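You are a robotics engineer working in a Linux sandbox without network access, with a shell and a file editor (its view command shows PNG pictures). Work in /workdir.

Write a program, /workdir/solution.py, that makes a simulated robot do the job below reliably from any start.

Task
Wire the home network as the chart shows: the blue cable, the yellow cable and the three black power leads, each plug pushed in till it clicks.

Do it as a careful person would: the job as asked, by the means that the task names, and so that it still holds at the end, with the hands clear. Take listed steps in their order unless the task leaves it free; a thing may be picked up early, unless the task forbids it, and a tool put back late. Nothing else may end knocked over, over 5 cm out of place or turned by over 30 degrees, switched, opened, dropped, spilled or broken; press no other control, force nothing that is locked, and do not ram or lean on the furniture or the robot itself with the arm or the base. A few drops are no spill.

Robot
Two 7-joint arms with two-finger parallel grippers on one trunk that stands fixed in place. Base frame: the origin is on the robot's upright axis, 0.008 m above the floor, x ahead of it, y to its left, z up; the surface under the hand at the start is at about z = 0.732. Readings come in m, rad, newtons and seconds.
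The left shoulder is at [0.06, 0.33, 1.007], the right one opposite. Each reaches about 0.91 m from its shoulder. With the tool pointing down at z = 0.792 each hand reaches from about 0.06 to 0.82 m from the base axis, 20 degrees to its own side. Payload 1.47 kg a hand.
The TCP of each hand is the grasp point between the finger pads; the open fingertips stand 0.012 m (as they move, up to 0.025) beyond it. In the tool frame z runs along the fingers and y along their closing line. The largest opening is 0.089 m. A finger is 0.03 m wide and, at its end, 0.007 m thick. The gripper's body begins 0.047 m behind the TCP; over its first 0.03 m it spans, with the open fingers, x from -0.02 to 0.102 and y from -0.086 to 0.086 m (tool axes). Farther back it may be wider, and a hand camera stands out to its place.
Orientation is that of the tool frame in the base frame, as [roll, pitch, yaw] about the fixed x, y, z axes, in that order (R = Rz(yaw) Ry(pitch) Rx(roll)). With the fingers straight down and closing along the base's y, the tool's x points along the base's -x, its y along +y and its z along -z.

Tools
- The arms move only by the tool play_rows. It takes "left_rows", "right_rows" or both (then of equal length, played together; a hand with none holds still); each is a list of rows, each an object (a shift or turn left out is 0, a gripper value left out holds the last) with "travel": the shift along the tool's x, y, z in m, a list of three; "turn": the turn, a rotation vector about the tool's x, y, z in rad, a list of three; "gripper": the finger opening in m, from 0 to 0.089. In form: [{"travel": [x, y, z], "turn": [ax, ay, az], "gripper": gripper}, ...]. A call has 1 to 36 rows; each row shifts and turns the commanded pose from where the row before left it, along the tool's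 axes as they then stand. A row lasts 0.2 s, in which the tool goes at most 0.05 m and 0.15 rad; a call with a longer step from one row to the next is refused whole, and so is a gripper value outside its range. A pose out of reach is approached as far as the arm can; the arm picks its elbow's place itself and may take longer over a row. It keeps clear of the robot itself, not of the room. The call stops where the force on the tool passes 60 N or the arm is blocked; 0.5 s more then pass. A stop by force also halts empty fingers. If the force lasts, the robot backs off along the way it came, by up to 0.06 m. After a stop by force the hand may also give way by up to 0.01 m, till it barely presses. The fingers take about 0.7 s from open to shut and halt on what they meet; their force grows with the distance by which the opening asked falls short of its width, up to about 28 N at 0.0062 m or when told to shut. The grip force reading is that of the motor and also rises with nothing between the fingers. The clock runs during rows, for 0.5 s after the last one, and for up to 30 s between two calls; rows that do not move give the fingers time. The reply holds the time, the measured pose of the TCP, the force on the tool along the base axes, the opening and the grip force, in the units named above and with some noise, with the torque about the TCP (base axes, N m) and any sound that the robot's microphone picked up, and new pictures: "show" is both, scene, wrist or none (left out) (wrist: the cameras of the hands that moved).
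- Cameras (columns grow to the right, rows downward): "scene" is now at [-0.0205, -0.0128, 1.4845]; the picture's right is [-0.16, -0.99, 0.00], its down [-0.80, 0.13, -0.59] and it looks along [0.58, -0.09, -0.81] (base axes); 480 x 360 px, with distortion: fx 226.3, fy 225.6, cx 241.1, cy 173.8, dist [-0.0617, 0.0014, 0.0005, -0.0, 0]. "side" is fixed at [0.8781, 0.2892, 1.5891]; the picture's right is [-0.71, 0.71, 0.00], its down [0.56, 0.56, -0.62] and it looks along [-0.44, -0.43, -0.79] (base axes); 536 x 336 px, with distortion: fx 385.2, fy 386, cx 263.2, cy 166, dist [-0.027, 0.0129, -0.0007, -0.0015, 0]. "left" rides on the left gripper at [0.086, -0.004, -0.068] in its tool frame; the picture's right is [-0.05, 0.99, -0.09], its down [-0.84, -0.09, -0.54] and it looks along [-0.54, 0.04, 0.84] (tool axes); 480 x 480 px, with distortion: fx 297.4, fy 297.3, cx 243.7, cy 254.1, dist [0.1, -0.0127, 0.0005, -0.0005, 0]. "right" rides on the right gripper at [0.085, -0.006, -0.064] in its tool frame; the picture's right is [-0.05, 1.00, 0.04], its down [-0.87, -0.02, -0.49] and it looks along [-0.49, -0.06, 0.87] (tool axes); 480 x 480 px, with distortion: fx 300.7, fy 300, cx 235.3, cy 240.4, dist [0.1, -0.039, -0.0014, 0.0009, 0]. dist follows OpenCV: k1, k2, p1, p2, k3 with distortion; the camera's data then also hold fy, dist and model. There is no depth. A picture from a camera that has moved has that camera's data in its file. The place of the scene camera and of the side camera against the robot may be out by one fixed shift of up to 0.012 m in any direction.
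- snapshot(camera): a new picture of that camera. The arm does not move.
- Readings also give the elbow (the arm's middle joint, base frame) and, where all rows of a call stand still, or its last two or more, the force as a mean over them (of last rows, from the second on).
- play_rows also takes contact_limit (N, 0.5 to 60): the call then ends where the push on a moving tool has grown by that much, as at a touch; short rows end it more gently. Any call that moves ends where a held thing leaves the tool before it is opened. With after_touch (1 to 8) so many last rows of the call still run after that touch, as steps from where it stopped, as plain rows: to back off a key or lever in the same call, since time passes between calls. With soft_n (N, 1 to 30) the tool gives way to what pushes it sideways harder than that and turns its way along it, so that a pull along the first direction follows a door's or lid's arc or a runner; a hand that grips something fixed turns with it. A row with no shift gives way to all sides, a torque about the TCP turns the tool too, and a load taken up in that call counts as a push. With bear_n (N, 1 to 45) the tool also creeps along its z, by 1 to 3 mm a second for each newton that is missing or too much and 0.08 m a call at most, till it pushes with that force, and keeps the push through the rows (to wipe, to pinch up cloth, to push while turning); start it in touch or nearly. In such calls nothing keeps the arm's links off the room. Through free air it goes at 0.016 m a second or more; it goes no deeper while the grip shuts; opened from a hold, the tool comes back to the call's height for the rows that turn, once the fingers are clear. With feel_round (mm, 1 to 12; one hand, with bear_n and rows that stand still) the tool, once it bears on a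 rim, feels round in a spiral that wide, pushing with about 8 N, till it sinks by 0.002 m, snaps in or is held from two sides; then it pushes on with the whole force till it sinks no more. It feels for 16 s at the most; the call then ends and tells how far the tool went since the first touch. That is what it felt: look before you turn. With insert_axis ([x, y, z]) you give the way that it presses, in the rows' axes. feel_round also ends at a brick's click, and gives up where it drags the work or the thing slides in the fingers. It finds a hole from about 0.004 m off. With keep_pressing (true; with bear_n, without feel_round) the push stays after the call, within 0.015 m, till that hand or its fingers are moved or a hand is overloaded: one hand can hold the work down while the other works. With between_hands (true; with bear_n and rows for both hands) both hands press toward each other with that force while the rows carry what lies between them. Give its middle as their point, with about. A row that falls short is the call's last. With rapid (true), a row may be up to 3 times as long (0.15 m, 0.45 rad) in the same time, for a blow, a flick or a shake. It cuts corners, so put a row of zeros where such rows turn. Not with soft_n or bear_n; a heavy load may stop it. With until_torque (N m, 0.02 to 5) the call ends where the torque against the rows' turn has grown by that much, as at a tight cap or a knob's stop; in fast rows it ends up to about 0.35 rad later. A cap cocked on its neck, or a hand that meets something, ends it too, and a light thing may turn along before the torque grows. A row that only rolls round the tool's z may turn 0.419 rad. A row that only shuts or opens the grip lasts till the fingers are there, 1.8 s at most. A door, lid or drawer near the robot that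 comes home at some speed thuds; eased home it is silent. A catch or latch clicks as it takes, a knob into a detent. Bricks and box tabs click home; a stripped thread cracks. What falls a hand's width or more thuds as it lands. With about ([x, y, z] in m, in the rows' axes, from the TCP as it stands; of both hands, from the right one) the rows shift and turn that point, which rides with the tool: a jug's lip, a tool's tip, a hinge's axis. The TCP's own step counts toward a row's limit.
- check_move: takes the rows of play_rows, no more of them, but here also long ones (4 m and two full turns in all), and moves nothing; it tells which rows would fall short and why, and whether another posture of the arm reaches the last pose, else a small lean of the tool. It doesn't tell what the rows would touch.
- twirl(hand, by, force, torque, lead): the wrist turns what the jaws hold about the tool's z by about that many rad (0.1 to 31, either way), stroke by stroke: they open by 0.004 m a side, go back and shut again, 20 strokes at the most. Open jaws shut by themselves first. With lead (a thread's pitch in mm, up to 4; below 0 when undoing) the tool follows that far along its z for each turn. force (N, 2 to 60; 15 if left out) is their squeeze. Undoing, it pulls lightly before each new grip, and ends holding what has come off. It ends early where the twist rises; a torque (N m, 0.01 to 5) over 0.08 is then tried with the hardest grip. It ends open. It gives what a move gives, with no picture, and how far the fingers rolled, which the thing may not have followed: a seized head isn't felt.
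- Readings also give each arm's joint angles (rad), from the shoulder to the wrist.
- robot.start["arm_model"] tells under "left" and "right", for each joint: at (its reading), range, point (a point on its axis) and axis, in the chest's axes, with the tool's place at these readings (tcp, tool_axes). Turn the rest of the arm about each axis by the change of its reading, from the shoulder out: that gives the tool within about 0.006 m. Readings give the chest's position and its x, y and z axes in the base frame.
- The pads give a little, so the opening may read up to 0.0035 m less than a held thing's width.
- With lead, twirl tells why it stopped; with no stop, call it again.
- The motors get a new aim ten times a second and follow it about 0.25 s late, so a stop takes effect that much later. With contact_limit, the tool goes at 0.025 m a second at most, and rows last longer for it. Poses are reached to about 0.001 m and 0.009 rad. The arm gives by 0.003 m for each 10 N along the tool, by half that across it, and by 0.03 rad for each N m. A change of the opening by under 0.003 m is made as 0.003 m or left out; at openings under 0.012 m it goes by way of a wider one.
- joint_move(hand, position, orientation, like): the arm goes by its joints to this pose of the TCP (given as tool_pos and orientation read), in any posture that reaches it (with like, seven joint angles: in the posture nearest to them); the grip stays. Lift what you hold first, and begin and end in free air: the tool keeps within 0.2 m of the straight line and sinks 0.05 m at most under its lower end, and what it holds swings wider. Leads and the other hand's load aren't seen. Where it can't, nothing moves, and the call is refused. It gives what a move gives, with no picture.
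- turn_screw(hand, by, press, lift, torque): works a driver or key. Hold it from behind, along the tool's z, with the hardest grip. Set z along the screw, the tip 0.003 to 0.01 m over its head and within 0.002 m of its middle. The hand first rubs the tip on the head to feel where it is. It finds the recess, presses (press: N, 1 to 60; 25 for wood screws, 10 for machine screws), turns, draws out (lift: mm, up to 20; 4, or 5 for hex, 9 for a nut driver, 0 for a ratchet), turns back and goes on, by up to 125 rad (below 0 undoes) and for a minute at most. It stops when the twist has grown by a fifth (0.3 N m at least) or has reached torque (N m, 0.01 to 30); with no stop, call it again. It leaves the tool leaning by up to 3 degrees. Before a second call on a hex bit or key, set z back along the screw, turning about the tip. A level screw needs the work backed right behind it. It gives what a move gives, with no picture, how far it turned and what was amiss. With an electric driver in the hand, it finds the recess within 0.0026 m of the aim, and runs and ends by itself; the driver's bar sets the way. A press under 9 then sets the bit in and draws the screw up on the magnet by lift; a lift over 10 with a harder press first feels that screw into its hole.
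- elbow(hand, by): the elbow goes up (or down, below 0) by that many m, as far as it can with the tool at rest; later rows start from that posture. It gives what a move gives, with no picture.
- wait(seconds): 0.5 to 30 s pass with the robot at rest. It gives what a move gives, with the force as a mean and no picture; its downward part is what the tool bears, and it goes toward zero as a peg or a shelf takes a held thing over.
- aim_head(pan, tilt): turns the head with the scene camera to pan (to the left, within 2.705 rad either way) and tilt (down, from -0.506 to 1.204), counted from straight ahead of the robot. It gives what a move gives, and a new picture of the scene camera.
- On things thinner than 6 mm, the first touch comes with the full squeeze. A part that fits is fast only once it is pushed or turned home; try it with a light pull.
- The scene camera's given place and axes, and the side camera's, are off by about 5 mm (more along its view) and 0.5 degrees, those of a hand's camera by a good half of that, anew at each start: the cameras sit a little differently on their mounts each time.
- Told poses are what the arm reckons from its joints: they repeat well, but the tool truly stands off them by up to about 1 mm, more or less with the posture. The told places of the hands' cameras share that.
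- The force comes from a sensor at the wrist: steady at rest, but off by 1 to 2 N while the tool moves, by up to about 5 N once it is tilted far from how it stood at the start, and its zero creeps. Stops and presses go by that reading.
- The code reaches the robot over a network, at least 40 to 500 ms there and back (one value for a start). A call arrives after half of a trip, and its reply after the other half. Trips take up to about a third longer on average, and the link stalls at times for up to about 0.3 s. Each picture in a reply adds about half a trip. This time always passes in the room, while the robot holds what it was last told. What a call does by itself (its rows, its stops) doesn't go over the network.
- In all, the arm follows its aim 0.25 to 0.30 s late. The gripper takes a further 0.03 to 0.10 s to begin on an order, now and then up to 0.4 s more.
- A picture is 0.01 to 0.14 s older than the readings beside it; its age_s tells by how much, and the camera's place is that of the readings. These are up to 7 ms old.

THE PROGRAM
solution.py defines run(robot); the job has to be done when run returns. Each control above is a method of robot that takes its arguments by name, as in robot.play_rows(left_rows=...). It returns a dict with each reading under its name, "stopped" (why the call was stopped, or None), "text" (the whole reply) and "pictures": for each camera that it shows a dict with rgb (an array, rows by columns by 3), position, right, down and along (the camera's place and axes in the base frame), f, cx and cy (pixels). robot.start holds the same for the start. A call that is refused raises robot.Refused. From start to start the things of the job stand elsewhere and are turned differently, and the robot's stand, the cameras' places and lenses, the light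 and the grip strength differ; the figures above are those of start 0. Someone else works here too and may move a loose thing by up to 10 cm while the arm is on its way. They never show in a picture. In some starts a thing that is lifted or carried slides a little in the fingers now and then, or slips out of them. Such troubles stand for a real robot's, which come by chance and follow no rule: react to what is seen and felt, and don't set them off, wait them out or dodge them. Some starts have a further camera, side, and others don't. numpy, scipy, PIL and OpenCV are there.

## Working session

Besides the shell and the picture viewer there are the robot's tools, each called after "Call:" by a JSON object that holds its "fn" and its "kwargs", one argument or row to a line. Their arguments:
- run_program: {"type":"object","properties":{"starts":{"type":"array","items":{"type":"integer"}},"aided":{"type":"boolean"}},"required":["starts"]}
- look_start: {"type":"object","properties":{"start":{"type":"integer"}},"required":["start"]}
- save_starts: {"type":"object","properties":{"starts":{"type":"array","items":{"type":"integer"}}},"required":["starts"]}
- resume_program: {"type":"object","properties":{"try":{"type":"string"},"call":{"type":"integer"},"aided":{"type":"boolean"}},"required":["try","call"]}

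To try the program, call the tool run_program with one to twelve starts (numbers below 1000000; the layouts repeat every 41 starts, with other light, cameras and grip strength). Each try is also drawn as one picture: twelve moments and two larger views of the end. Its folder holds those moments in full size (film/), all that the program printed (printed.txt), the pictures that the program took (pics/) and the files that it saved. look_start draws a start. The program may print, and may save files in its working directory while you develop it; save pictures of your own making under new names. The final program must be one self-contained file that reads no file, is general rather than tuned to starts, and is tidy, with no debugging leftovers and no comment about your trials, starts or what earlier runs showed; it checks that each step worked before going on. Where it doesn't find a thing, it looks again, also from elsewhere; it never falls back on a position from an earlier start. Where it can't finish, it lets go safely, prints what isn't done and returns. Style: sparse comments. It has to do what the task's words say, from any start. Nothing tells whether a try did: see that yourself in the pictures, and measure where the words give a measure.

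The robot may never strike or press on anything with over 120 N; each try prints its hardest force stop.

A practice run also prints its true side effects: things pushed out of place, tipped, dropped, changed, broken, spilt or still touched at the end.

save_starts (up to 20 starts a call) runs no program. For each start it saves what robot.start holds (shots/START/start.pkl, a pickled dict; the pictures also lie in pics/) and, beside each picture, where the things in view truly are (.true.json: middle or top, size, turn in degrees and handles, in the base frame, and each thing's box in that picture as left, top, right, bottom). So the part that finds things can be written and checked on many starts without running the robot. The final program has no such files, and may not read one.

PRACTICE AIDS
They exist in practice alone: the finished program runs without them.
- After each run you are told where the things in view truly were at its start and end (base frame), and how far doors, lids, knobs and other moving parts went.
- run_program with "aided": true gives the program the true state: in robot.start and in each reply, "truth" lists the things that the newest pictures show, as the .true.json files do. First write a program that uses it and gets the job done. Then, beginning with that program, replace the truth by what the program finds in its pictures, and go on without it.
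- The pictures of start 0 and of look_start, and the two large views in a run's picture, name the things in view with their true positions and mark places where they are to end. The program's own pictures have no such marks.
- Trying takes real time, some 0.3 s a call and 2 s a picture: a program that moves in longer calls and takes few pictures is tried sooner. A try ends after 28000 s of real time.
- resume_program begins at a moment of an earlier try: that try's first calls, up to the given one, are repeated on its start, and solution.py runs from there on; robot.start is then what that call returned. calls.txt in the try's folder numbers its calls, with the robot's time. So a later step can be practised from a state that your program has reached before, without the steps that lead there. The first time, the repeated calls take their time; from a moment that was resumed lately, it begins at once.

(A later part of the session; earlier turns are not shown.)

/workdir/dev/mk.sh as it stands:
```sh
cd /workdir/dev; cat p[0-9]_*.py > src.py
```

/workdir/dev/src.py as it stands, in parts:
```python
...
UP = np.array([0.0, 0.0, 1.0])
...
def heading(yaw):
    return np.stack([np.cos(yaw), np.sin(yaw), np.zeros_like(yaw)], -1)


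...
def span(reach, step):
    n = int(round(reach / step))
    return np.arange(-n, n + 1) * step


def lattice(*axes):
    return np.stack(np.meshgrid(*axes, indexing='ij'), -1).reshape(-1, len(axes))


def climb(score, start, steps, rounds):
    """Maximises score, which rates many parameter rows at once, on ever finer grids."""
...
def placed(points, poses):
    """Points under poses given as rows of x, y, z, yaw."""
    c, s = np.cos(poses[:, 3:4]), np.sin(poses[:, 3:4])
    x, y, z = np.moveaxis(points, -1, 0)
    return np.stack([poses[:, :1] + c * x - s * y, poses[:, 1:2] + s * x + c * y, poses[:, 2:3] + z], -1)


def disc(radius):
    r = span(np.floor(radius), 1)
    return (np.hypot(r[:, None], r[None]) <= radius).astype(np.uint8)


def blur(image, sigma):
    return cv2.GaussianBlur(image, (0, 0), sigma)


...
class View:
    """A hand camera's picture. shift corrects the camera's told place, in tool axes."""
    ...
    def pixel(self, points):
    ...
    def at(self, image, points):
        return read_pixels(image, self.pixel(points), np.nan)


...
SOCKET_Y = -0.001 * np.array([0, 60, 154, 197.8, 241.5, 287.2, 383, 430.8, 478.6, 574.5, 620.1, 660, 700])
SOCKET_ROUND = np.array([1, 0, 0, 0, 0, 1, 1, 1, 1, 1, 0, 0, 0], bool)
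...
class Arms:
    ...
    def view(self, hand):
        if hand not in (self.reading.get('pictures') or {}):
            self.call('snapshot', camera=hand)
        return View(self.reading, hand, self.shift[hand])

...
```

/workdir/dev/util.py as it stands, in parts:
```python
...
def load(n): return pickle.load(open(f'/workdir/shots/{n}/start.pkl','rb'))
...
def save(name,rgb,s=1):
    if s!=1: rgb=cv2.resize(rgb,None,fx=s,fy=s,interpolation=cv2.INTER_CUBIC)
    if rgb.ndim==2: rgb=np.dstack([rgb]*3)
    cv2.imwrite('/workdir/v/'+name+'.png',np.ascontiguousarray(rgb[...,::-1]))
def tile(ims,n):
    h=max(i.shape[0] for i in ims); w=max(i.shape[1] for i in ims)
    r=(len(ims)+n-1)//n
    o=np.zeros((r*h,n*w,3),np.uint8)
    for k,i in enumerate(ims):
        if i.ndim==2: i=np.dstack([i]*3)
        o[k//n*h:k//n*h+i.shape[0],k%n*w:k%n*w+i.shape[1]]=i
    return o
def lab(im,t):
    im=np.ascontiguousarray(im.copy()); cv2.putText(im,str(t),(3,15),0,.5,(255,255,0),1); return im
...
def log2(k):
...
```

Call:
{"fn": "run_program", "kwargs": {
  "starts": [1,3,5,6,19,24,32,40],
  "aided": true
}}

```text
start 1: the program ran to its end; ended at 50 s after 23 calls; force stops 0; side effects: none; picture: runs/010_start1/film.png
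truly, at the start (base frame, m): blue network cable middle [0.418, -0.126, 0.758]; blue network plug middle [0.536, 0.142, 0.811], turned -27.0 degrees; blue network plug middle [0.293, -0.398, 0.74], turned 149.0 degrees; yellow network cable middle [0.262, 0.008, 0.737]; yellow network plug middle [0.288, 0.225, 0.74], turned -26.0 degrees; yellow network plug middle [0.298, -0.21, 0.74], turned -162.0 degrees; black power lead middle [0.384, -0.196, 0.736]; black power plug middle [0.454, 0.075, 0.739], turned -5.0 degrees; black power plug middle [0.314, -0.465, 0.739], turned 178.0 degrees; black power lead middle [0.341, -0.021, 0.736]; black power plug middle [0.372, 0.239, 0.739], turned -5.0 degrees; black power plug middle [0.329, -0.259, 0.739], turned 118.0 degrees; black power lead middle [0.474, -0.086, 0.736]; black power plug middle [0.431, 0.18, 0.739], turned 46.0 degrees; black power plug middle [0.46, -0.355, 0.739], turned 145.0 degrees; wiring chart middle [0.741, -0.115, 0.859], turned -92.0 degrees
truly, at the end (base frame, m): blue network cable middle [0.418, -0.126, 0.758]; blue network plug middle [0.536, 0.142, 0.811], turned -27.0 degrees; blue network plug middle [0.293, -0.398, 0.74], turned 149.0 degrees; yellow network cable middle [0.262, 0.008, 0.737]; yellow network plug middle [0.288, 0.225, 0.74], turned -26.0 degrees; yellow network plug middle [0.298, -0.21, 0.74], turned -162.0 degrees; black power lead middle [0.384, -0.196, 0.736]; black power plug middle [0.454, 0.075, 0.739], turned -5.0 degrees; black power plug middle [0.314, -0.465, 0.739], turned 178.0 degrees; black power lead middle [0.341, -0.021, 0.736]; black power plug middle [0.372, 0.239, 0.739], turned -5.0 degrees; black power plug middle [0.329, -0.259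, 0.739], turned 118.0 degrees; black power lead middle [0.474, -0.086, 0.736]; black power plug middle [0.431, 0.18, 0.739], turned 46.0 degrees; black power plug middle [0.46, -0.355, 0.739], turned 145.0 degrees; wiring chart middle [0.741, -0.115, 0.859], turned -92.0 degrees
real time 53

start 3: the program ran to its end; ended at 58 s after 23 calls; force stops 0; side effects: none; picture: runs/010_start3/film.png
truly, at the start (base frame, m): blue network cable middle [0.311, -0.012, 0.754]; blue network plug middle [0.317, 0.288, 0.756], turned 4.0 degrees; blue network plug middle [0.264, -0.308, 0.756], turned 166.0 degrees; yellow network cable middle [0.299, -0.103, 0.754]; yellow network plug middle [0.255, 0.113, 0.756], turned 17.0 degrees; yellow network plug middle [0.328, -0.322, 0.756], turned -171.0 degrees; black power lead middle [0.388, -0.227, 0.752]; black power plug middle [0.373, 0.043, 0.755], turned 5.0 degrees; black power plug middle [0.429, -0.466, 0.755], turned -120.0 degrees; black power lead middle [0.463, -0.217, 0.752]; black power plug middle [0.406, 0.053, 0.755], turned 28.0 degrees; black power plug middle [0.494, -0.492, 0.755], turned -151.0 degrees; black power lead middle [0.491, -0.042, 0.752]; black power plug middle [0.519, 0.232, 0.755], turned 4.0 degrees; black power plug middle [0.524, -0.316, 0.755], turned -175.0 degrees; wiring chart middle [0.768, -0.001, 0.874], turned -89.0 degrees
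truly, at the end (base frame, m): blue network cable middle [0.311, -0.012, 0.754]; blue network plug middle [0.317, 0.288, 0.756], turned 4.0 degrees; blue network plug middle [0.264, -0.308, 0.756], turned 166.0 degrees; yellow network cable middle [0.299, -0.103, 0.754]; yellow network plug middle [0.255, 0.113, 0.756], turned 17.0 degrees; yellow network plug middle [0.328, -0.322, 0.756], turned -171.0 degrees; black power lead middle [0.388, -0.227, 0.752]; black power plug middle [0.373, 0.043, 0.755], turned 5.0 degrees; black power plug middle [0.429, -0.466, 0.755], turned -120.0 degrees; black power lead middle [0.463, -0.217, 0.752]; black power plug middle [0.406, 0.053, 0.755], turned 28.0 degrees; black power plug middle [0.494, -0.492, 0.755], turned -151.0 degrees; black power lead middle [0.491, -0.042, 0.752]; black power plug middle [0.519, 0.232, 0.755], turned 4.0 degrees; black power plug middle [0.524, -0.316, 0.755], turned -175.0 degrees; wiring chart middle [0.768, -0.001, 0.874], turned -89.0 degrees
real time 58

start 5: the program ran to its end; ended at 61 s after 23 calls; force stops 0; side effects: none; picture: runs/010_start5/film.png
truly, at the start (base frame, m): blue network cable middle [0.303, 0.039, 0.739]; blue network plug middle [0.252, 0.337, 0.743], turned 14.0 degrees; blue network plug middle [0.336, -0.261, 0.743], turned -171.0 degrees; yellow network cable middle [0.335, 0.017, 0.739]; yellow network plug middle [0.316, 0.237, 0.743], turned -6.0 degrees; yellow network plug middle [0.37, -0.203, 0.743], turned -165.0 degrees; black power lead middle [0.434, 0.079, 0.739]; black power plug middle [0.366, 0.337, 0.742], turned -12.0 degrees; black power plug middle [0.557, -0.17, 0.742], turned -167.0 degrees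; black power lead middle [0.418, 0.069, 0.739]; black power plug middle [0.495, 0.314, 0.742], turned 6.0 degrees; black power plug middle [0.403, -0.163, 0.742], turned -128.0 degrees; black power lead middle [0.477, -0.008, 0.738]; black power plug middle [0.418, 0.267, 0.742], turned 12.0 degrees; black power plug middle [0.536, -0.283, 0.742], turned -168.0 degrees
truly, at the end (base frame, m): blue network cable middle [0.303, 0.039, 0.739]; blue network plug middle [0.252, 0.337, 0.743], turned 14.0 degrees; blue network plug middle [0.336, -0.261, 0.743], turned -171.0 degrees; yellow network cable middle [0.335, 0.017, 0.739]; yellow network plug middle [0.316, 0.237, 0.743], turned -6.0 degrees; yellow network plug middle [0.37, -0.203, 0.743], turned -165.0 degrees; black power lead middle [0.434, 0.079, 0.739]; black power plug middle [0.366, 0.337, 0.742], turned -12.0 degrees; black power plug middle [0.557, -0.17, 0.742], turned -167.0 degrees; black power lead middle [0.418, 0.069, 0.739]; black power plug middle [0.495, 0.314, 0.742], turned 6.0 degrees; black power plug middle [0.403, -0.163, 0.742], turned -128.0 degrees; black power lead middle [0.477, -0.008, 0.738]; black power plug middle [0.418, 0.267, 0.742], turned 12.0 degrees; black power plug middle [0.536, -0.283, 0.742], turned -168.0 degrees; wiring chart middle [0.799, -0.055, 0.861], turned -83.0 degrees
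real time 58

start 6: the program ran to its end; ended at 55 s after 23 calls; force stops 0; side effects: none; picture: runs/010_start6/film.png
truly, at the start (base frame, m): blue network cable middle [0.319, 0.081, 0.751]; blue network plug middle [0.297, 0.384, 0.755], turned 4.0 degrees; blue network plug middle [0.341, -0.221, 0.755], turned -176.0 degrees; yellow network cable middle [0.252, 0.094, 0.751]; yellow network plug middle [0.346, 0.278, 0.756], turned -41.0 degrees; yellow network plug middle [0.3, -0.093, 0.755], turned -139.0 degrees; black power lead middle [0.497, 0.084, 0.751]; black power plug middle [0.492, 0.366, 0.754], turned 1.0 degrees; black power plug middle [0.503, -0.197, 0.754], turned -179.0 degrees; black power lead middle [0.49, 0.029, 0.752]; black power plug middle [0.534, 0.305, 0.754], turned -10.0 degrees; black power plug middle [0.4, -0.226, 0.754], turned 140.0 degrees; black power lead middle [0.456, 0.022, 0.752]; black power plug middle [0.377, 0.287, 0.754], turned 26.0 degrees; black power plug middle [0.543, -0.236, 0.755], turned -158.0 degrees; wiring chart middle [0.807, 0.091, 0.883], turned -88.0 degrees
truly, at the end (base frame, m): blue network cable middle [0.319, 0.081, 0.751]; blue network plug middle [0.297, 0.384, 0.755], turned 4.0 degrees; blue network plug middle [0.341, -0.221, 0.755], turned -176.0 degrees; yellow network cable middle [0.252, 0.094, 0.751]; yellow network plug middle [0.346, 0.278, 0.756], turned -41.0 degrees; yellow network plug middle [0.3, -0.093, 0.755], turned -139.0 degrees; black power lead middle [0.497, 0.084, 0.751]; black power plug middle [0.492, 0.366, 0.754], turned 1.0 degrees; black power plug middle [0.503, -0.197, 0.754], turned -179.0 degrees; black power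 lead middle [0.49, 0.029, 0.752]; black power plug middle [0.534, 0.305, 0.754], turned -10.0 degrees; black power plug middle [0.4, -0.226, 0.754], turned 140.0 degrees; black power lead middle [0.456, 0.022, 0.752]; black power plug middle [0.377, 0.287, 0.754], turned 26.0 degrees; black power plug middle [0.543, -0.236, 0.755], turned -158.0 degrees; wiring chart middle [0.807, 0.091, 0.883], turned -88.0 degrees
real time 56

start 19: the program ran to its end; ended at 55 s after 23 calls; force stops 0; side effects: none; picture: runs/010_start19/film.png
truly, at the start (base frame, m): blue network cable middle [0.232, -0.201, 0.735]; blue network plug middle [0.262, 0.101, 0.739], turned -1.0 degrees; blue network plug middle [0.229, -0.499, 0.739], turned -162.0 degrees; yellow network cable middle [0.385, 0.05, 0.736]; yellow network plug middle [0.372, 0.268, 0.739], turned -8.0 degrees; yellow network plug middle [0.357, -0.169, 0.739], turned 162.0 degrees; black power lead middle [0.406, -0.2, 0.736]; black power plug middle [0.475, 0.052, 0.738], turned -28.0 degrees; black power plug middle [0.367, -0.462, 0.738], turned -171.0 degrees; black power lead middle [0.452, 0.003, 0.734]; black power plug middle [0.432, 0.284, 0.738], turned 4.0 degrees; black power plug middle [0.47, -0.278, 0.738], turned -176.0 degrees; black power lead middle [0.379, -0.135, 0.735]; black power plug middle [0.313, 0.124, 0.738], turned 40.0 degrees; black power plug middle [0.44, -0.389, 0.738], turned -136.0 degrees; wiring chart middle [0.763, -0.127, 0.857], turned -87.0 degrees
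truly, at the end (base frame, m): blue network cable middle [0.232, -0.201, 0.735]; blue network plug middle [0.262, 0.101, 0.739], turned -1.0 degrees; blue network plug middle [0.229, -0.499, 0.739], turned -162.0 degrees; yellow network cable middle [0.385, 0.05, 0.736]; yellow network plug middle [0.372, 0.268, 0.739], turned -8.0 degrees; yellow network plug middle [0.357, -0.169, 0.739], turned 162.0 degrees; black power lead middle [0.406, -0.2, 0.736]; black power plug middle [0.475, 0.052, 0.738], turned -28.0 degrees; black power plug middle [0.367, -0.462, 0.738], turned -171.0 degrees; black power lead middle [0.452, 0.003, 0.734]; black power plug middle [0.432, 0.284, 0.738], turned 4.0 degrees; black power plug middle [0.47, -0.278, 0.738], turned -176.0 degrees; black power lead middle [0.379, -0.135, 0.735]; black power plug middle [0.313, 0.124, 0.738], turned 40.0 degrees; black power plug middle [0.44, -0.389, 0.738], turned -136.0 degrees; wiring chart middle [0.763, -0.127, 0.857], turned -87.0 degrees
real time 58

start 24: the program ran to its end; ended at 51 s after 23 calls; force stops 0; side effects: none; picture: runs/010_start24/film.png
truly, at the start (base frame, m): blue network cable middle [0.349, -0.152, 0.748]; blue network plug middle [0.414, 0.125, 0.752], turned -34.0 degrees; blue network plug middle [0.307, -0.437, 0.752], turned 146.0 degrees; yellow network cable middle [0.545, 0.009, 0.75]; yellow network plug middle [0.536, 0.22, 0.752], turned 20.0 degrees; yellow network plug middle [0.472, -0.198, 0.752], turned 155.0 degrees; black power lead middle [0.517, -0.145, 0.748]; black power plug middle [0.615, 0.119, 0.752], turned -20.0 degrees; black power plug middle [0.419, -0.409, 0.751], turned 160.0 degrees;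 black power lead middle [0.419, -0.046, 0.748]; black power plug middle [0.463, 0.19, 0.751], turned 30.0 degrees; black power plug middle [0.435, -0.271, 0.752], turned -169.0 degrees; black power lead middle [0.57, -0.006, 0.749]; black power plug middle [0.603, 0.256, 0.751], turned -4.0 degrees; black power plug middle [0.532, -0.24, 0.751], turned -151.0 degrees
truly, at the end (base frame, m): blue network cable middle [0.349, -0.152, 0.748]; blue network plug middle [0.414, 0.125, 0.752], turned -34.0 degrees; blue network plug middle [0.307, -0.437, 0.752], turned 146.0 degrees; yellow network cable middle [0.545, 0.009, 0.75]; yellow network plug middle [0.536, 0.22, 0.752], turned 20.0 degrees; yellow network plug middle [0.472, -0.198, 0.752], turned 155.0 degrees; black power lead middle [0.517, -0.145, 0.748]; black power plug middle [0.615, 0.119, 0.752], turned -20.0 degrees; black power plug middle [0.419, -0.409, 0.751], turned 160.0 degrees; black power lead middle [0.419, -0.046, 0.748]; black power plug middle [0.463, 0.19, 0.751], turned 30.0 degrees; black power plug middle [0.435, -0.271, 0.752], turned -169.0 degrees; black power lead middle [0.57, -0.006, 0.749]; black power plug middle [0.603, 0.256, 0.751], turned -4.0 degrees; black power plug middle [0.532, -0.24, 0.751], turned -151.0 degrees; wiring chart middle [0.853, -0.205, 0.876], turned -94.0 degrees
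real time 54

start 32: the program ran to its end; ended at 52 s after 23 calls; force stops 0; side effects: none; picture: runs/010_start32/film.png
truly, at the start (base frame, m): blue network cable middle [0.314, -0.007, 0.74]; blue network plug middle [0.407, 0.269, 0.744], turned -36.0 degrees; blue network plug middle [0.288, -0.306, 0.744], turned 178.0 degrees; yellow network cable middle [0.397, 0.06, 0.74]; yellow network plug middle [0.497, 0.259, 0.744], turned -30.0 degrees; yellow network plug middle [0.328, -0.15, 0.744], turned 166.0 degrees; black power lead middle [0.443, -0.154, 0.739]; black power plug middle [0.495, 0.117, 0.743], turned -13.0 degrees; black power plug middle [0.419, -0.432, 0.743], turned 166.0 degrees; black power lead middle [0.422, -0.084, 0.742]; black power plug middle [0.393, 0.181, 0.743], turned 0.0 degrees; black power plug middle [0.402, -0.343, 0.743], turned -135.0 degrees; black power lead middle [0.522, -0.11, 0.739]; black power plug middle [0.562, 0.165, 0.743], turned 5.0 degrees; black power plug middle [0.521, -0.387, 0.743], turned 179.0 degrees
truly, at the end (base frame, m): blue network cable middle [0.314, -0.007, 0.74]; blue network plug middle [0.407, 0.269, 0.744], turned -36.0 degrees; blue network plug middle [0.288, -0.306, 0.744], turned 178.0 degrees; yellow network cable middle [0.397, 0.06, 0.74]; yellow network plug middle [0.497, 0.259, 0.744], turned -30.0 degrees; yellow network plug middle [0.328, -0.15, 0.744], turned 166.0 degrees; black power lead middle [0.443, -0.154, 0.739]; black power plug middle [0.495, 0.117, 0.743], turned -13.0 degrees; black power plug middle [0.419, -0.432, 0.743], turned 166.0 degrees; black power lead middle [0.422, -0.084, 0.742]; black power plug middle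 [0.393, 0.181, 0.743], turned 0.0 degrees; black power plug middle [0.402, -0.343, 0.743], turned -135.0 degrees; black power lead middle [0.522, -0.11, 0.739]; black power plug middle [0.562, 0.165, 0.743], turned 5.0 degrees; black power plug middle [0.521, -0.387, 0.743], turned 179.0 degrees; wiring chart middle [0.823, -0.16, 0.87], turned -95.0 degrees
real time 55

start 40: the program ran to its end; ended at 57 s after 23 calls; force stops 0; side effects: none; picture: runs/010_start40/film.png
truly, at the start (base frame, m): blue network cable middle [0.33, -0.111, 0.753]; blue network plug middle [0.274, 0.185, 0.755], turned 17.0 degrees; blue network plug middle [0.322, -0.409, 0.755], turned 166.0 degrees; yellow network cable middle [0.303, 0.094, 0.755]; yellow network plug middle [0.304, 0.279, 0.76], turned 41.0 degrees; yellow network plug middle [0.257, -0.12, 0.755], turned 171.0 degrees; black power lead middle [0.333, 0.017, 0.752]; black power plug middle [0.402, 0.289, 0.754], turned -12.0 degrees; black power plug middle [0.258, -0.251, 0.754], turned 152.0 degrees; black power lead middle [0.352, 0.096, 0.751]; black power plug middle [0.376, 0.373, 0.754], turned 1.0 degrees; black power plug middle [0.402, -0.172, 0.754], turned -157.0 degrees; black power lead middle [0.48, -0.028, 0.751]; black power plug middle [0.52, 0.241, 0.754], turned -13.0 degrees; black power plug middle [0.49, -0.269, 0.754], turned -132.0 degrees
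truly, at the end (base frame, m): blue network cable middle [0.33, -0.111, 0.753]; blue network plug middle [0.274, 0.185, 0.755], turned 17.0 degrees; blue network plug middle [0.322, -0.409, 0.755], turned 166.0 degrees; yellow network cable middle [0.303, 0.094, 0.755]; yellow network plug middle [0.304, 0.279, 0.76], turned 41.0 degrees; yellow network plug middle [0.257, -0.12, 0.755], turned 171.0 degrees; black power lead middle [0.333, 0.017, 0.752]; black power plug middle [0.402, 0.289, 0.754], turned -12.0 degrees; black power plug middle [0.258, -0.251, 0.754], turned 152.0 degrees; black power lead middle [0.352, 0.096, 0.751]; black power plug middle [0.376, 0.373, 0.754], turned 1.0 degrees; black power plug middle [0.402, -0.172, 0.754], turned -157.0 degrees; black power lead middle [0.48, -0.028, 0.751]; black power plug middle [0.52, 0.241, 0.754], turned -13.0 degrees; black power plug middle [0.49, -0.269, 0.754], turned -132.0 degrees
real time 59
```

```bash
cd /workdir/dev; cat >> util.py <<'E'
D10=[1,3,5,6,19,24,32,40]
def data10(n):
    from src import View
    d='/workdir/runs/010_start%d'%n; L=log2(d); row,S,tz,shift,T=pickle.load(open(d+'/meta.pkl','rb'))
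    T.sort(key=lambda t:-t['centre'][1]); V=lambda i,h:View(L[i][2],h,shift[h])
    survey=[V(i,h) for h in ('left','right') for i in (8,7)]
    close=[[V(9+3*(k%5)+j,'left' if k<5 else 'right') for j in range(3)] for k in range(10)]
    return row,tz,T,V(6,'left'),survey,close,L
E
cat > t0.py <<'E'
from util import *
ims=[]
for n in (1,6,19,40):
    row,tz,T,ch,sv,cl,L=data10(n)
    ims+=[lab(v.rgb[::-1,::-1].astype(np.uint8),n) for v in sv+[ch]]
save('a',tile(ims,5),.8)
for n in D10:
    for i,e in enumerate(log2('/workdir/runs/010_start%d'%n)):
        for l in e[2]['text'].split('\n'):
            if 'reach' in l or 'short' in l or 'clear' in l: print(n,i,l[:250])
E
python3 t0.py
```

```text
6 14 right hand out of reach, approached as far as the arm can: row 3 (row 3: joint 6 at its end (1 is at the shoulder); short by 0.025 m and 0.052 rad)
6 23 right hand out of reach, approached as far as the arm can: row 2 (row 2: joint 6 at its end (1 is at the shoulder); short by 0.024 m and 0.052 rad)
```

View /workdir/v/a.png

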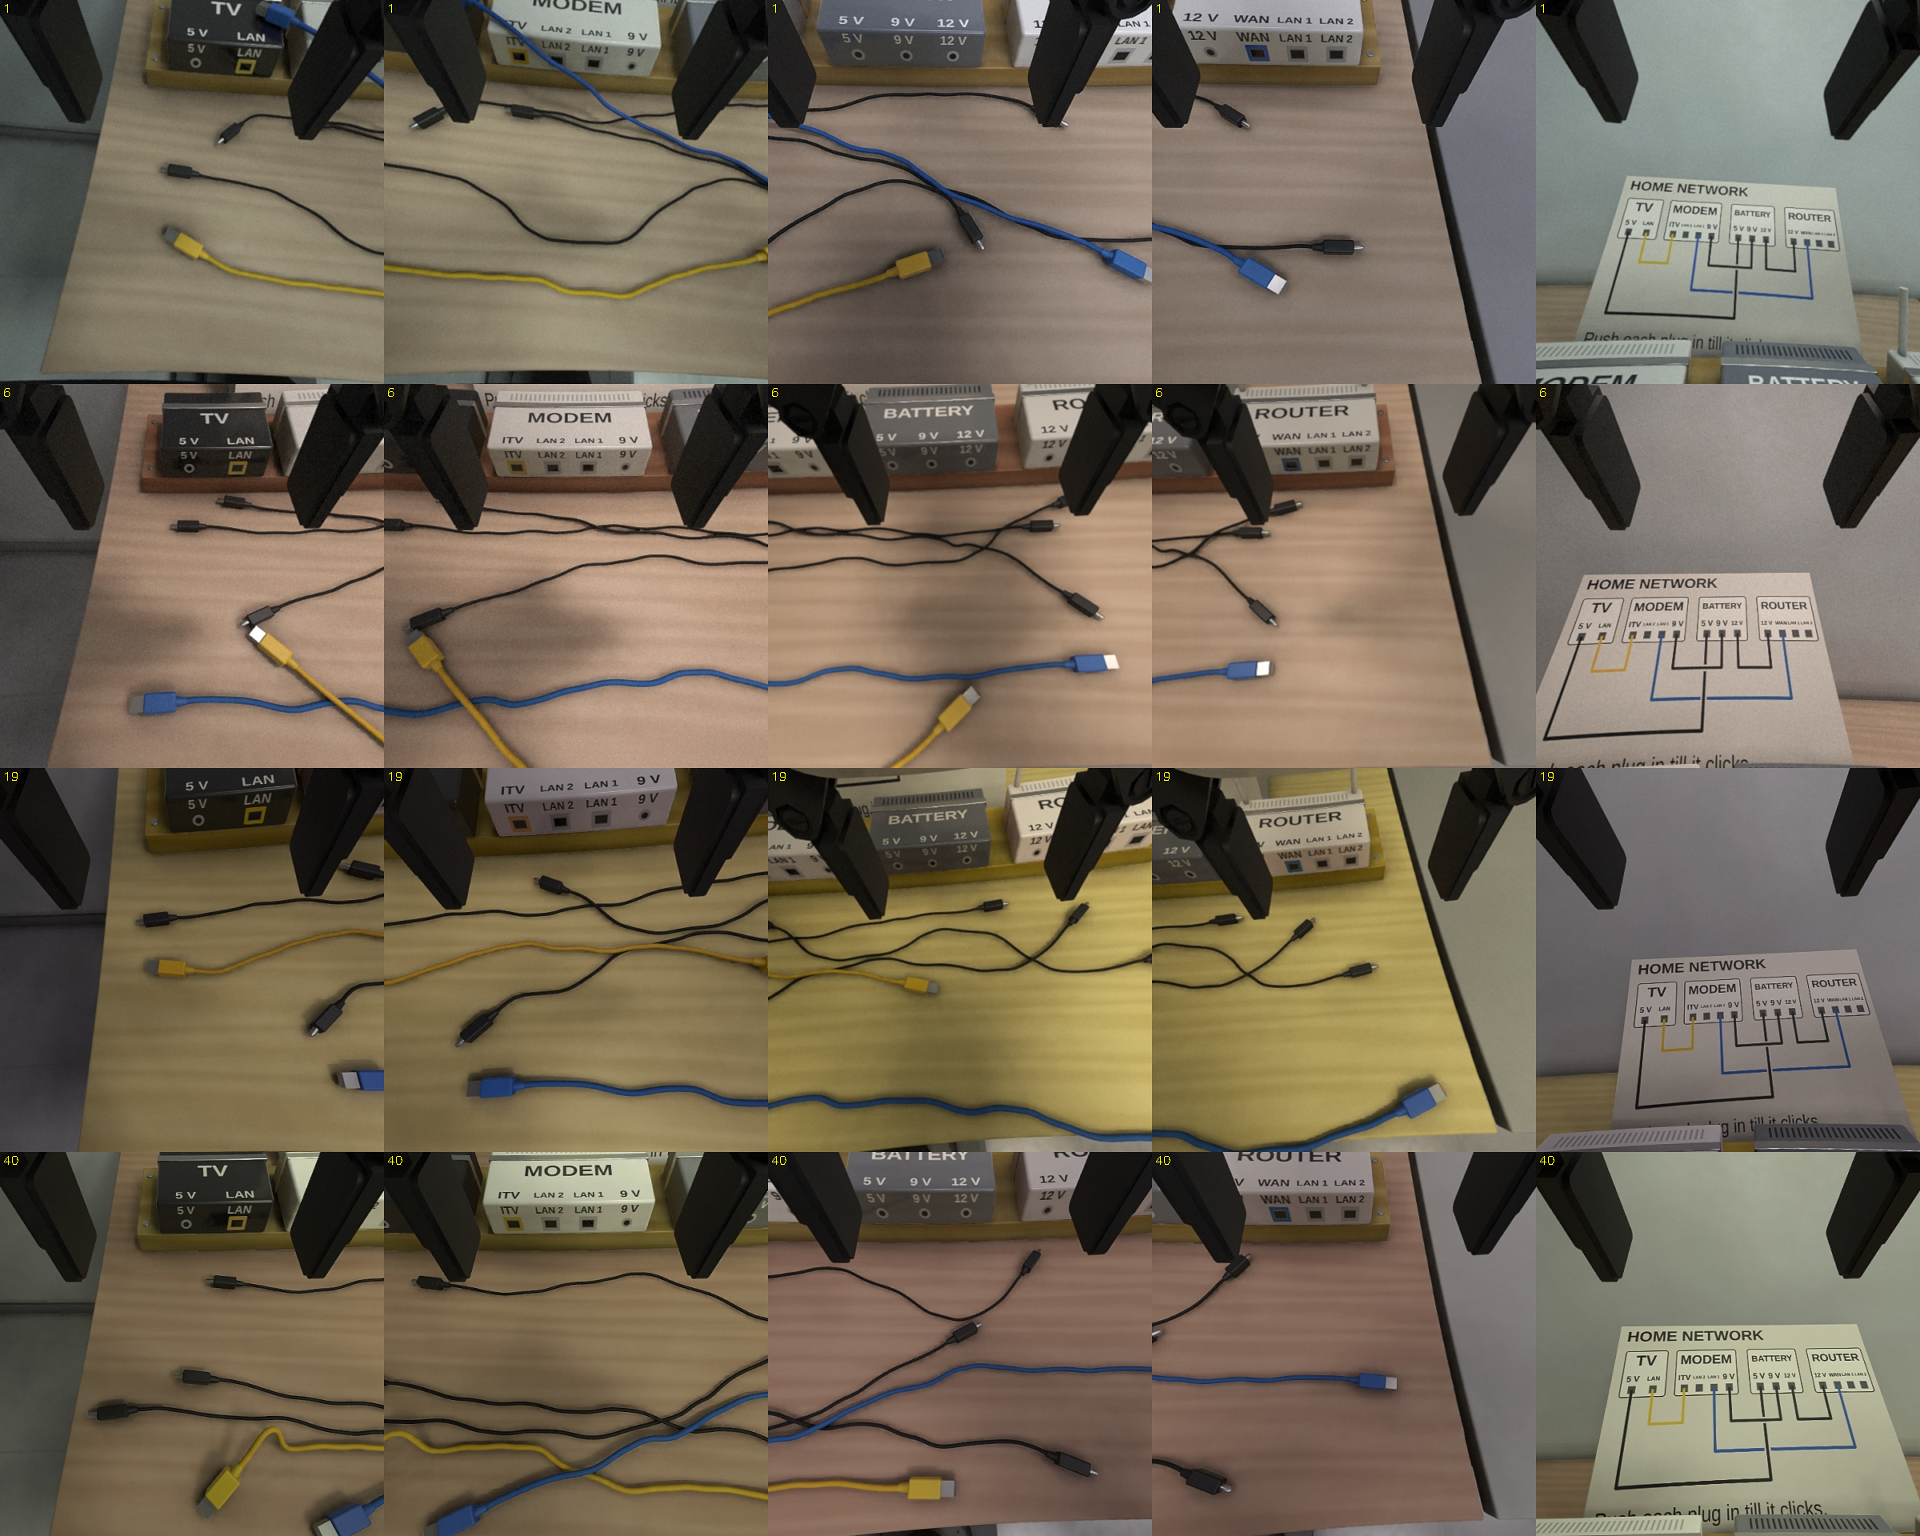

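```bash
cd /workdir/dev; cat > p3_chart.py <<'E'


# ---------------------------------------------------------------- the chart

def chart_sheet(view, row):
    """The chart's ink, per colour channel, as seen square on at about a millimetre a pixel."""
    soft = blur(view.rgb, 0.6)
    ink = 1 - soft / (cv2.morphologyEx(blur(view.rgb, 1.2), cv2.MORPH_CLOSE, disc(8)) + 1)
    ink *= view.clear[..., None]
    middle = placed(np.array([0.23, SOCKET_Y[-1] / 2, 0.09]), row[None])[0, 0]
    down, along = np.meshgrid(span(0.11, 0.001), span(0.34, 0.001), indexing='ij')

    def sheet(image, yaw, lean):
        upward = UP * np.cos(lean) + heading(yaw) * np.sin(lean)
        points = middle + along[..., None] * heading(yaw - np.pi / 2) - down[..., None] * upward
        return np.nan_to_num(view.at(image, points))

    strokes = np.clip(ink.max(2) - 0.2, 0, None)

    def straightness(poses):
        return np.array([sum((np.diff(flat.sum(k)) ** 2).sum() for k in (0, 1))
                         for flat in (sheet(strokes, *pose) for pose in poses)])
    poses = lattice(row[3] + span(0.24, 0.08), 0.3 + span(0.1, 0.1))
    return sheet(ink, *climb(straightness, poses[straightness(poses).argmax()], [0.04, 0.05], 3)[0])


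def read_chart(view, row):
    """The chart's connections as (colour, socket, socket), or None if it isn't legible."""
    sheet = chart_sheet(view, row)
    ink, count = sheet.max(2), len(SOCKET_Y)
    solid = blur(cv2.erode(ink, np.ones((5, 5), np.uint8)), 1.0)
    peaks = solid * (solid == ndimage.maximum_filter1d(solid, 17, axis=1))
    top = int(np.sort(peaks, axis=1)[:, -count].argmax())
    squares = np.sort(np.argsort(peaks[top])[-count:])
    if peaks[top, squares].min() < 0.25:
        return None
    ends = {}
    for socket, x in enumerate(squares):
        leg = ink[top:, max(x - 3, 0):x + 4].max(1) > 0.3
        length = int(np.r_[ndimage.maximum_filter1d(leg, 17), False].argmin()) - 8
        if length > 15:
            ends[socket] = top + length - 2
    links = []
    for a, b in itertools.combinations(ends, 2):
        if abs(ends[a] - ends[b]) <= 5:
            y = (ends[a] + ends[b]) // 2
            bar = sheet[y - 3:y + 4, squares[a]:squares[b]].max(0)
            red, _, blue = np.median(bar, 0)
            colour = 'yellow' if blue > red + 0.22 else 'blue' if red > blue + 0.22 else 'black'
            links.append((np.mean(bar.max(1) > 0.3), colour, a, b))
    wiring = []
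    for drawn, colour, a, b in sorted(links, reverse=True):
        if drawn > 0.7 and a in ends and b in ends and SOCKET_ROUND[a] == SOCKET_ROUND[b] == (colour == 'black'):
            wiring.append((colour, a, b))
            del ends[a], ends[b]
    return wiring if sorted(w[0] for w in wiring) == ['black'] * 3 + ['blue', 'yellow'] else None
E
sh mk.sh; cat > t_chart.py <<'E'
from util import *
from src import *
import time
ims=[]
for n in D10:
    row,tz,T,ch,sv,cl,L=data10(n)
    t=time.time(); w=read_chart(ch,row); print(n,w and sorted(w),round(time.time()-t,1))
    ims.append((255-np.clip(chart_sheet(ch,row),0,1)*255).astype(np.uint8))
save('a',tile(ims,2))
E
python3 t_chart.py
```

```text
1 [('black', 0, 6), ('black', 5, 7), ('black', 8, 9), ('blue', 4, 10), ('yellow', 1, 2)] 1.0
3 [('black', 0, 6), ('black', 5, 7), ('black', 8, 9), ('blue', 4, 10), ('yellow', 1, 2)] 0.8
5 [('black', 0, 6), ('black', 5, 7), ('black', 8, 9), ('blue', 4, 10), ('yellow', 1, 2)] 0.9
6 [('black', 0, 6), ('black', 5, 7), ('black', 8, 9), ('blue', 4, 10), ('yellow', 1, 2)] 0.8
19 [('black', 0, 6), ('black', 5, 7), ('black', 8, 9), ('blue', 4, 10), ('yellow', 1, 2)] 0.7
24 [('black', 0, 6), ('black', 5, 7), ('black', 8, 9), ('blue', 4, 10), ('yellow', 1, 2)] 0.7
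32 [('black', 0, 6), ('black', 5, 7), ('black', 8, 9), ('blue', 4, 10), ('yellow', 1, 2)] 0.8
40 [('black', 0, 6), ('black', 5, 7), ('black', 8, 9), ('blue', 4, 10), ('yellow', 1, 2)] 0.8
```

View /workdir/v/a.png

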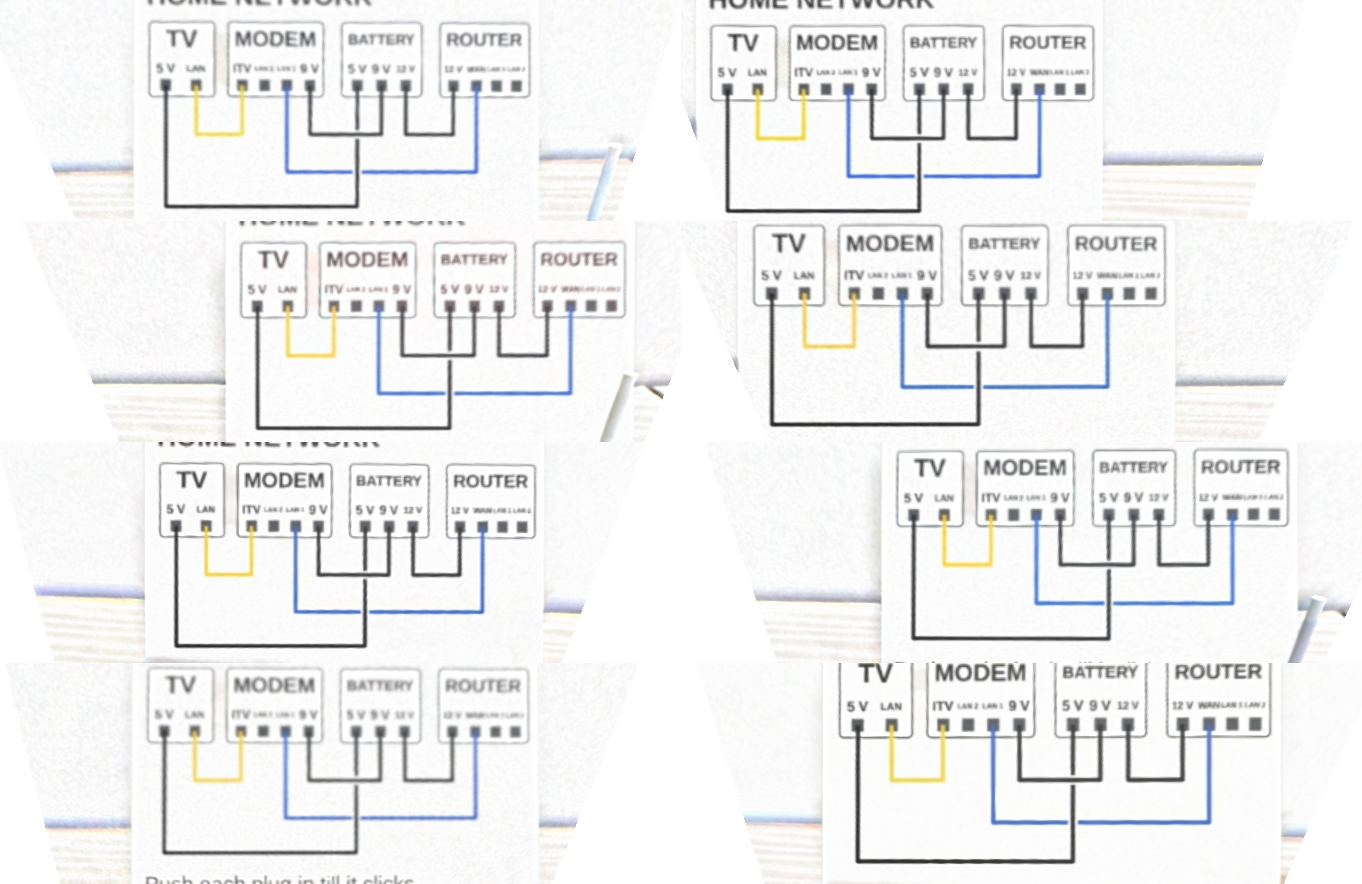

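```bash
cd /workdir/dev; sed -i 's/span(0.11, 0.001), span(0.34/span(0.14, 0.001), span(0.37/' p3_chart.py; sh mk.sh; python3 t_chart.py | cut -c1-95 | sort -k2 | uniq -c -f1; cat > t0.py <<'E'
from util import *
from src import *
ims=[]
for n in D10:
    row,tz,T,ch,sv,cl,L=data10(n)
    st={}
    for t,vs in zip(T,cl):
        c=np.array(t['centre']);a=heading(np.radians(t['yaw']+90))
        for j,v in enumerate(vs):
            u=v.pixel(c)
            if j==0: ims.append(cv2.getRectSubPix(v.rgb.astype(np.uint8),(130,110),tuple(u.astype(float)))[::-1,::-1])
            tab=np.nanmedian(v.at(v.rgb,c+lattice(np.arange(-.06,0,.004),span(.06,.004),[-.006])),0)
            col=np.nanmedian(v.at(v.rgb,c+span(.008,.001)[:,None]*a+UP*.005),0)
            st.setdefault((v.hand[0],t['name'][:3]),[]).append((col,tab))
    for h in 'lr':
        k=np.array([x[0] for x in st[h,'bla']]); r=k[:,0]/np.array([x[1][0] for x in st[h,'bla']])
        print(n,h,'tab',st[h,'yel'][0][1].astype(int),'yel',*[x[0].astype(int) for x in st[h,'yel'][:2]],'blu',*[x[0].astype(int) for x in st[h,'blu'][:2]],'bla',k[np.nanargmax(r)].astype(int),np.round([np.nanmin(r),np.nanmax(r)],2))
save('a',tile(ims,10),1.4)
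E
python3 t0.py 2>&1 | grep -v -i warn
```

```text
      2 3 [('black', 0, 6), ('black', 5, 7), ('black', 8, 9), ('blue', 4, 10), ('yellow', 1, 2)] 1.0
      2 24 [('black', 0, 6), ('black', 5, 7), ('black', 8, 9), ('blue', 4, 10), ('yellow', 1, 2)] 1.1
      2 19 [('black', 0, 6), ('black', 5, 7), ('black', 8, 9), ('blue', 4, 10), ('yellow', 1, 2)] 1.2
      1 5 [('black', 0, 6), ('black', 5, 7), ('black', 8, 9), ('blue', 4, 10), ('yellow', 1, 2)] 1.4
      1 1 [('black', 0, 6), ('black', 5, 7), ('black', 8, 9), ('blue', 4, 10), ('yellow', 1, 2)] 1.5
1 l tab [133 123 103] yel [168 146  59] [150 128  38] blu [ 47  86 143] [ 35  66 113] bla [62 64 62] [0.21 0.43]
1 r tab [108  94  84] yel [141 112  47] [143 112  45] blu [ 45  81 139] [ 56  96 158] bla [45 45 48] [0.25 0.33]
3 l tab [115 101  82] yel [157 134  46] [140 118  27] blu [ 48  72 124] [25 48 94] bla [50 49 49] [0.15 0.36]
3 r tab [157 133 110] yel [176 146  57] [181 150  57] blu [ 47  69 118] [ 55  82 138] bla [58 54 55] [0.24 0.31]
5 l tab [162 145 115] yel [205 165  48] [190 152  26] blu [ 67  83 149] [ 47  74 150] bla [68 63 61] [0.18 0.37]
5 r tab [131 128 103] yel [178 157  46] [186 163  47] blu [ 51  76 137] [ 62  92 163] bla [71 71 69] [0.26 0.42]
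6 l tab [147 121 103] yel [187 150  64] [132 104  34] blu [ 63  82 123] [30 52 88] bla [61 57 55] [0.2  0.43]
6 r tab [99 81 64] yel [148 119  48] [159 127  49] blu [45 63 97] [ 67  88 128] bla [81 75 71] [0.26 0.55]
19 l tab [126 109  74] yel [131 102  31] [112  86  19] blu [ 42  63 114] [ 28  54 102] bla [41 39 40] [0.18 0.31]
19 r tab [141 124  71] yel [146 116  25] [132 104  20] blu [ 48  74 118] [ 49  74 118] bla [44 41 35] [0.22 0.28]
24 l tab [161 150 124] yel [165 141  32] [136 114  11] blu [ 55  90 161] [ 29  67 136] bla [51 54 53] [0.16 0.3 ]
24 r tab [149 133 120] yel [153 129  41] [146 123  33] blu [ 52  74 137] [ 62  88 161] bla [61 59 62] [0.2  0.33]
32 l tab [126 107  78] yel [150 119  35] [106  84  17] blu [ 45  75 121] [ 27  57 100] bla [46 47 44] [0.18 0.36]
32 r tab [103  86  66] yel [152 121  39] [131 104  27] blu [ 40  63 103] [ 50  79 127] bla [41 41 39] [0.25 0.33]
40 l tab [117  99  72] yel [142 126  35] [126 111  24] blu [ 56  75 114] [ 38  62 104] bla [44 44 39] [0.19 0.36]
40 r tab [93 77 72] yel [155 129  45] [168 139  46] blu [ 48  69 121] [ 42  60 105] bla [52 49 49] [0.27 0.41]
```

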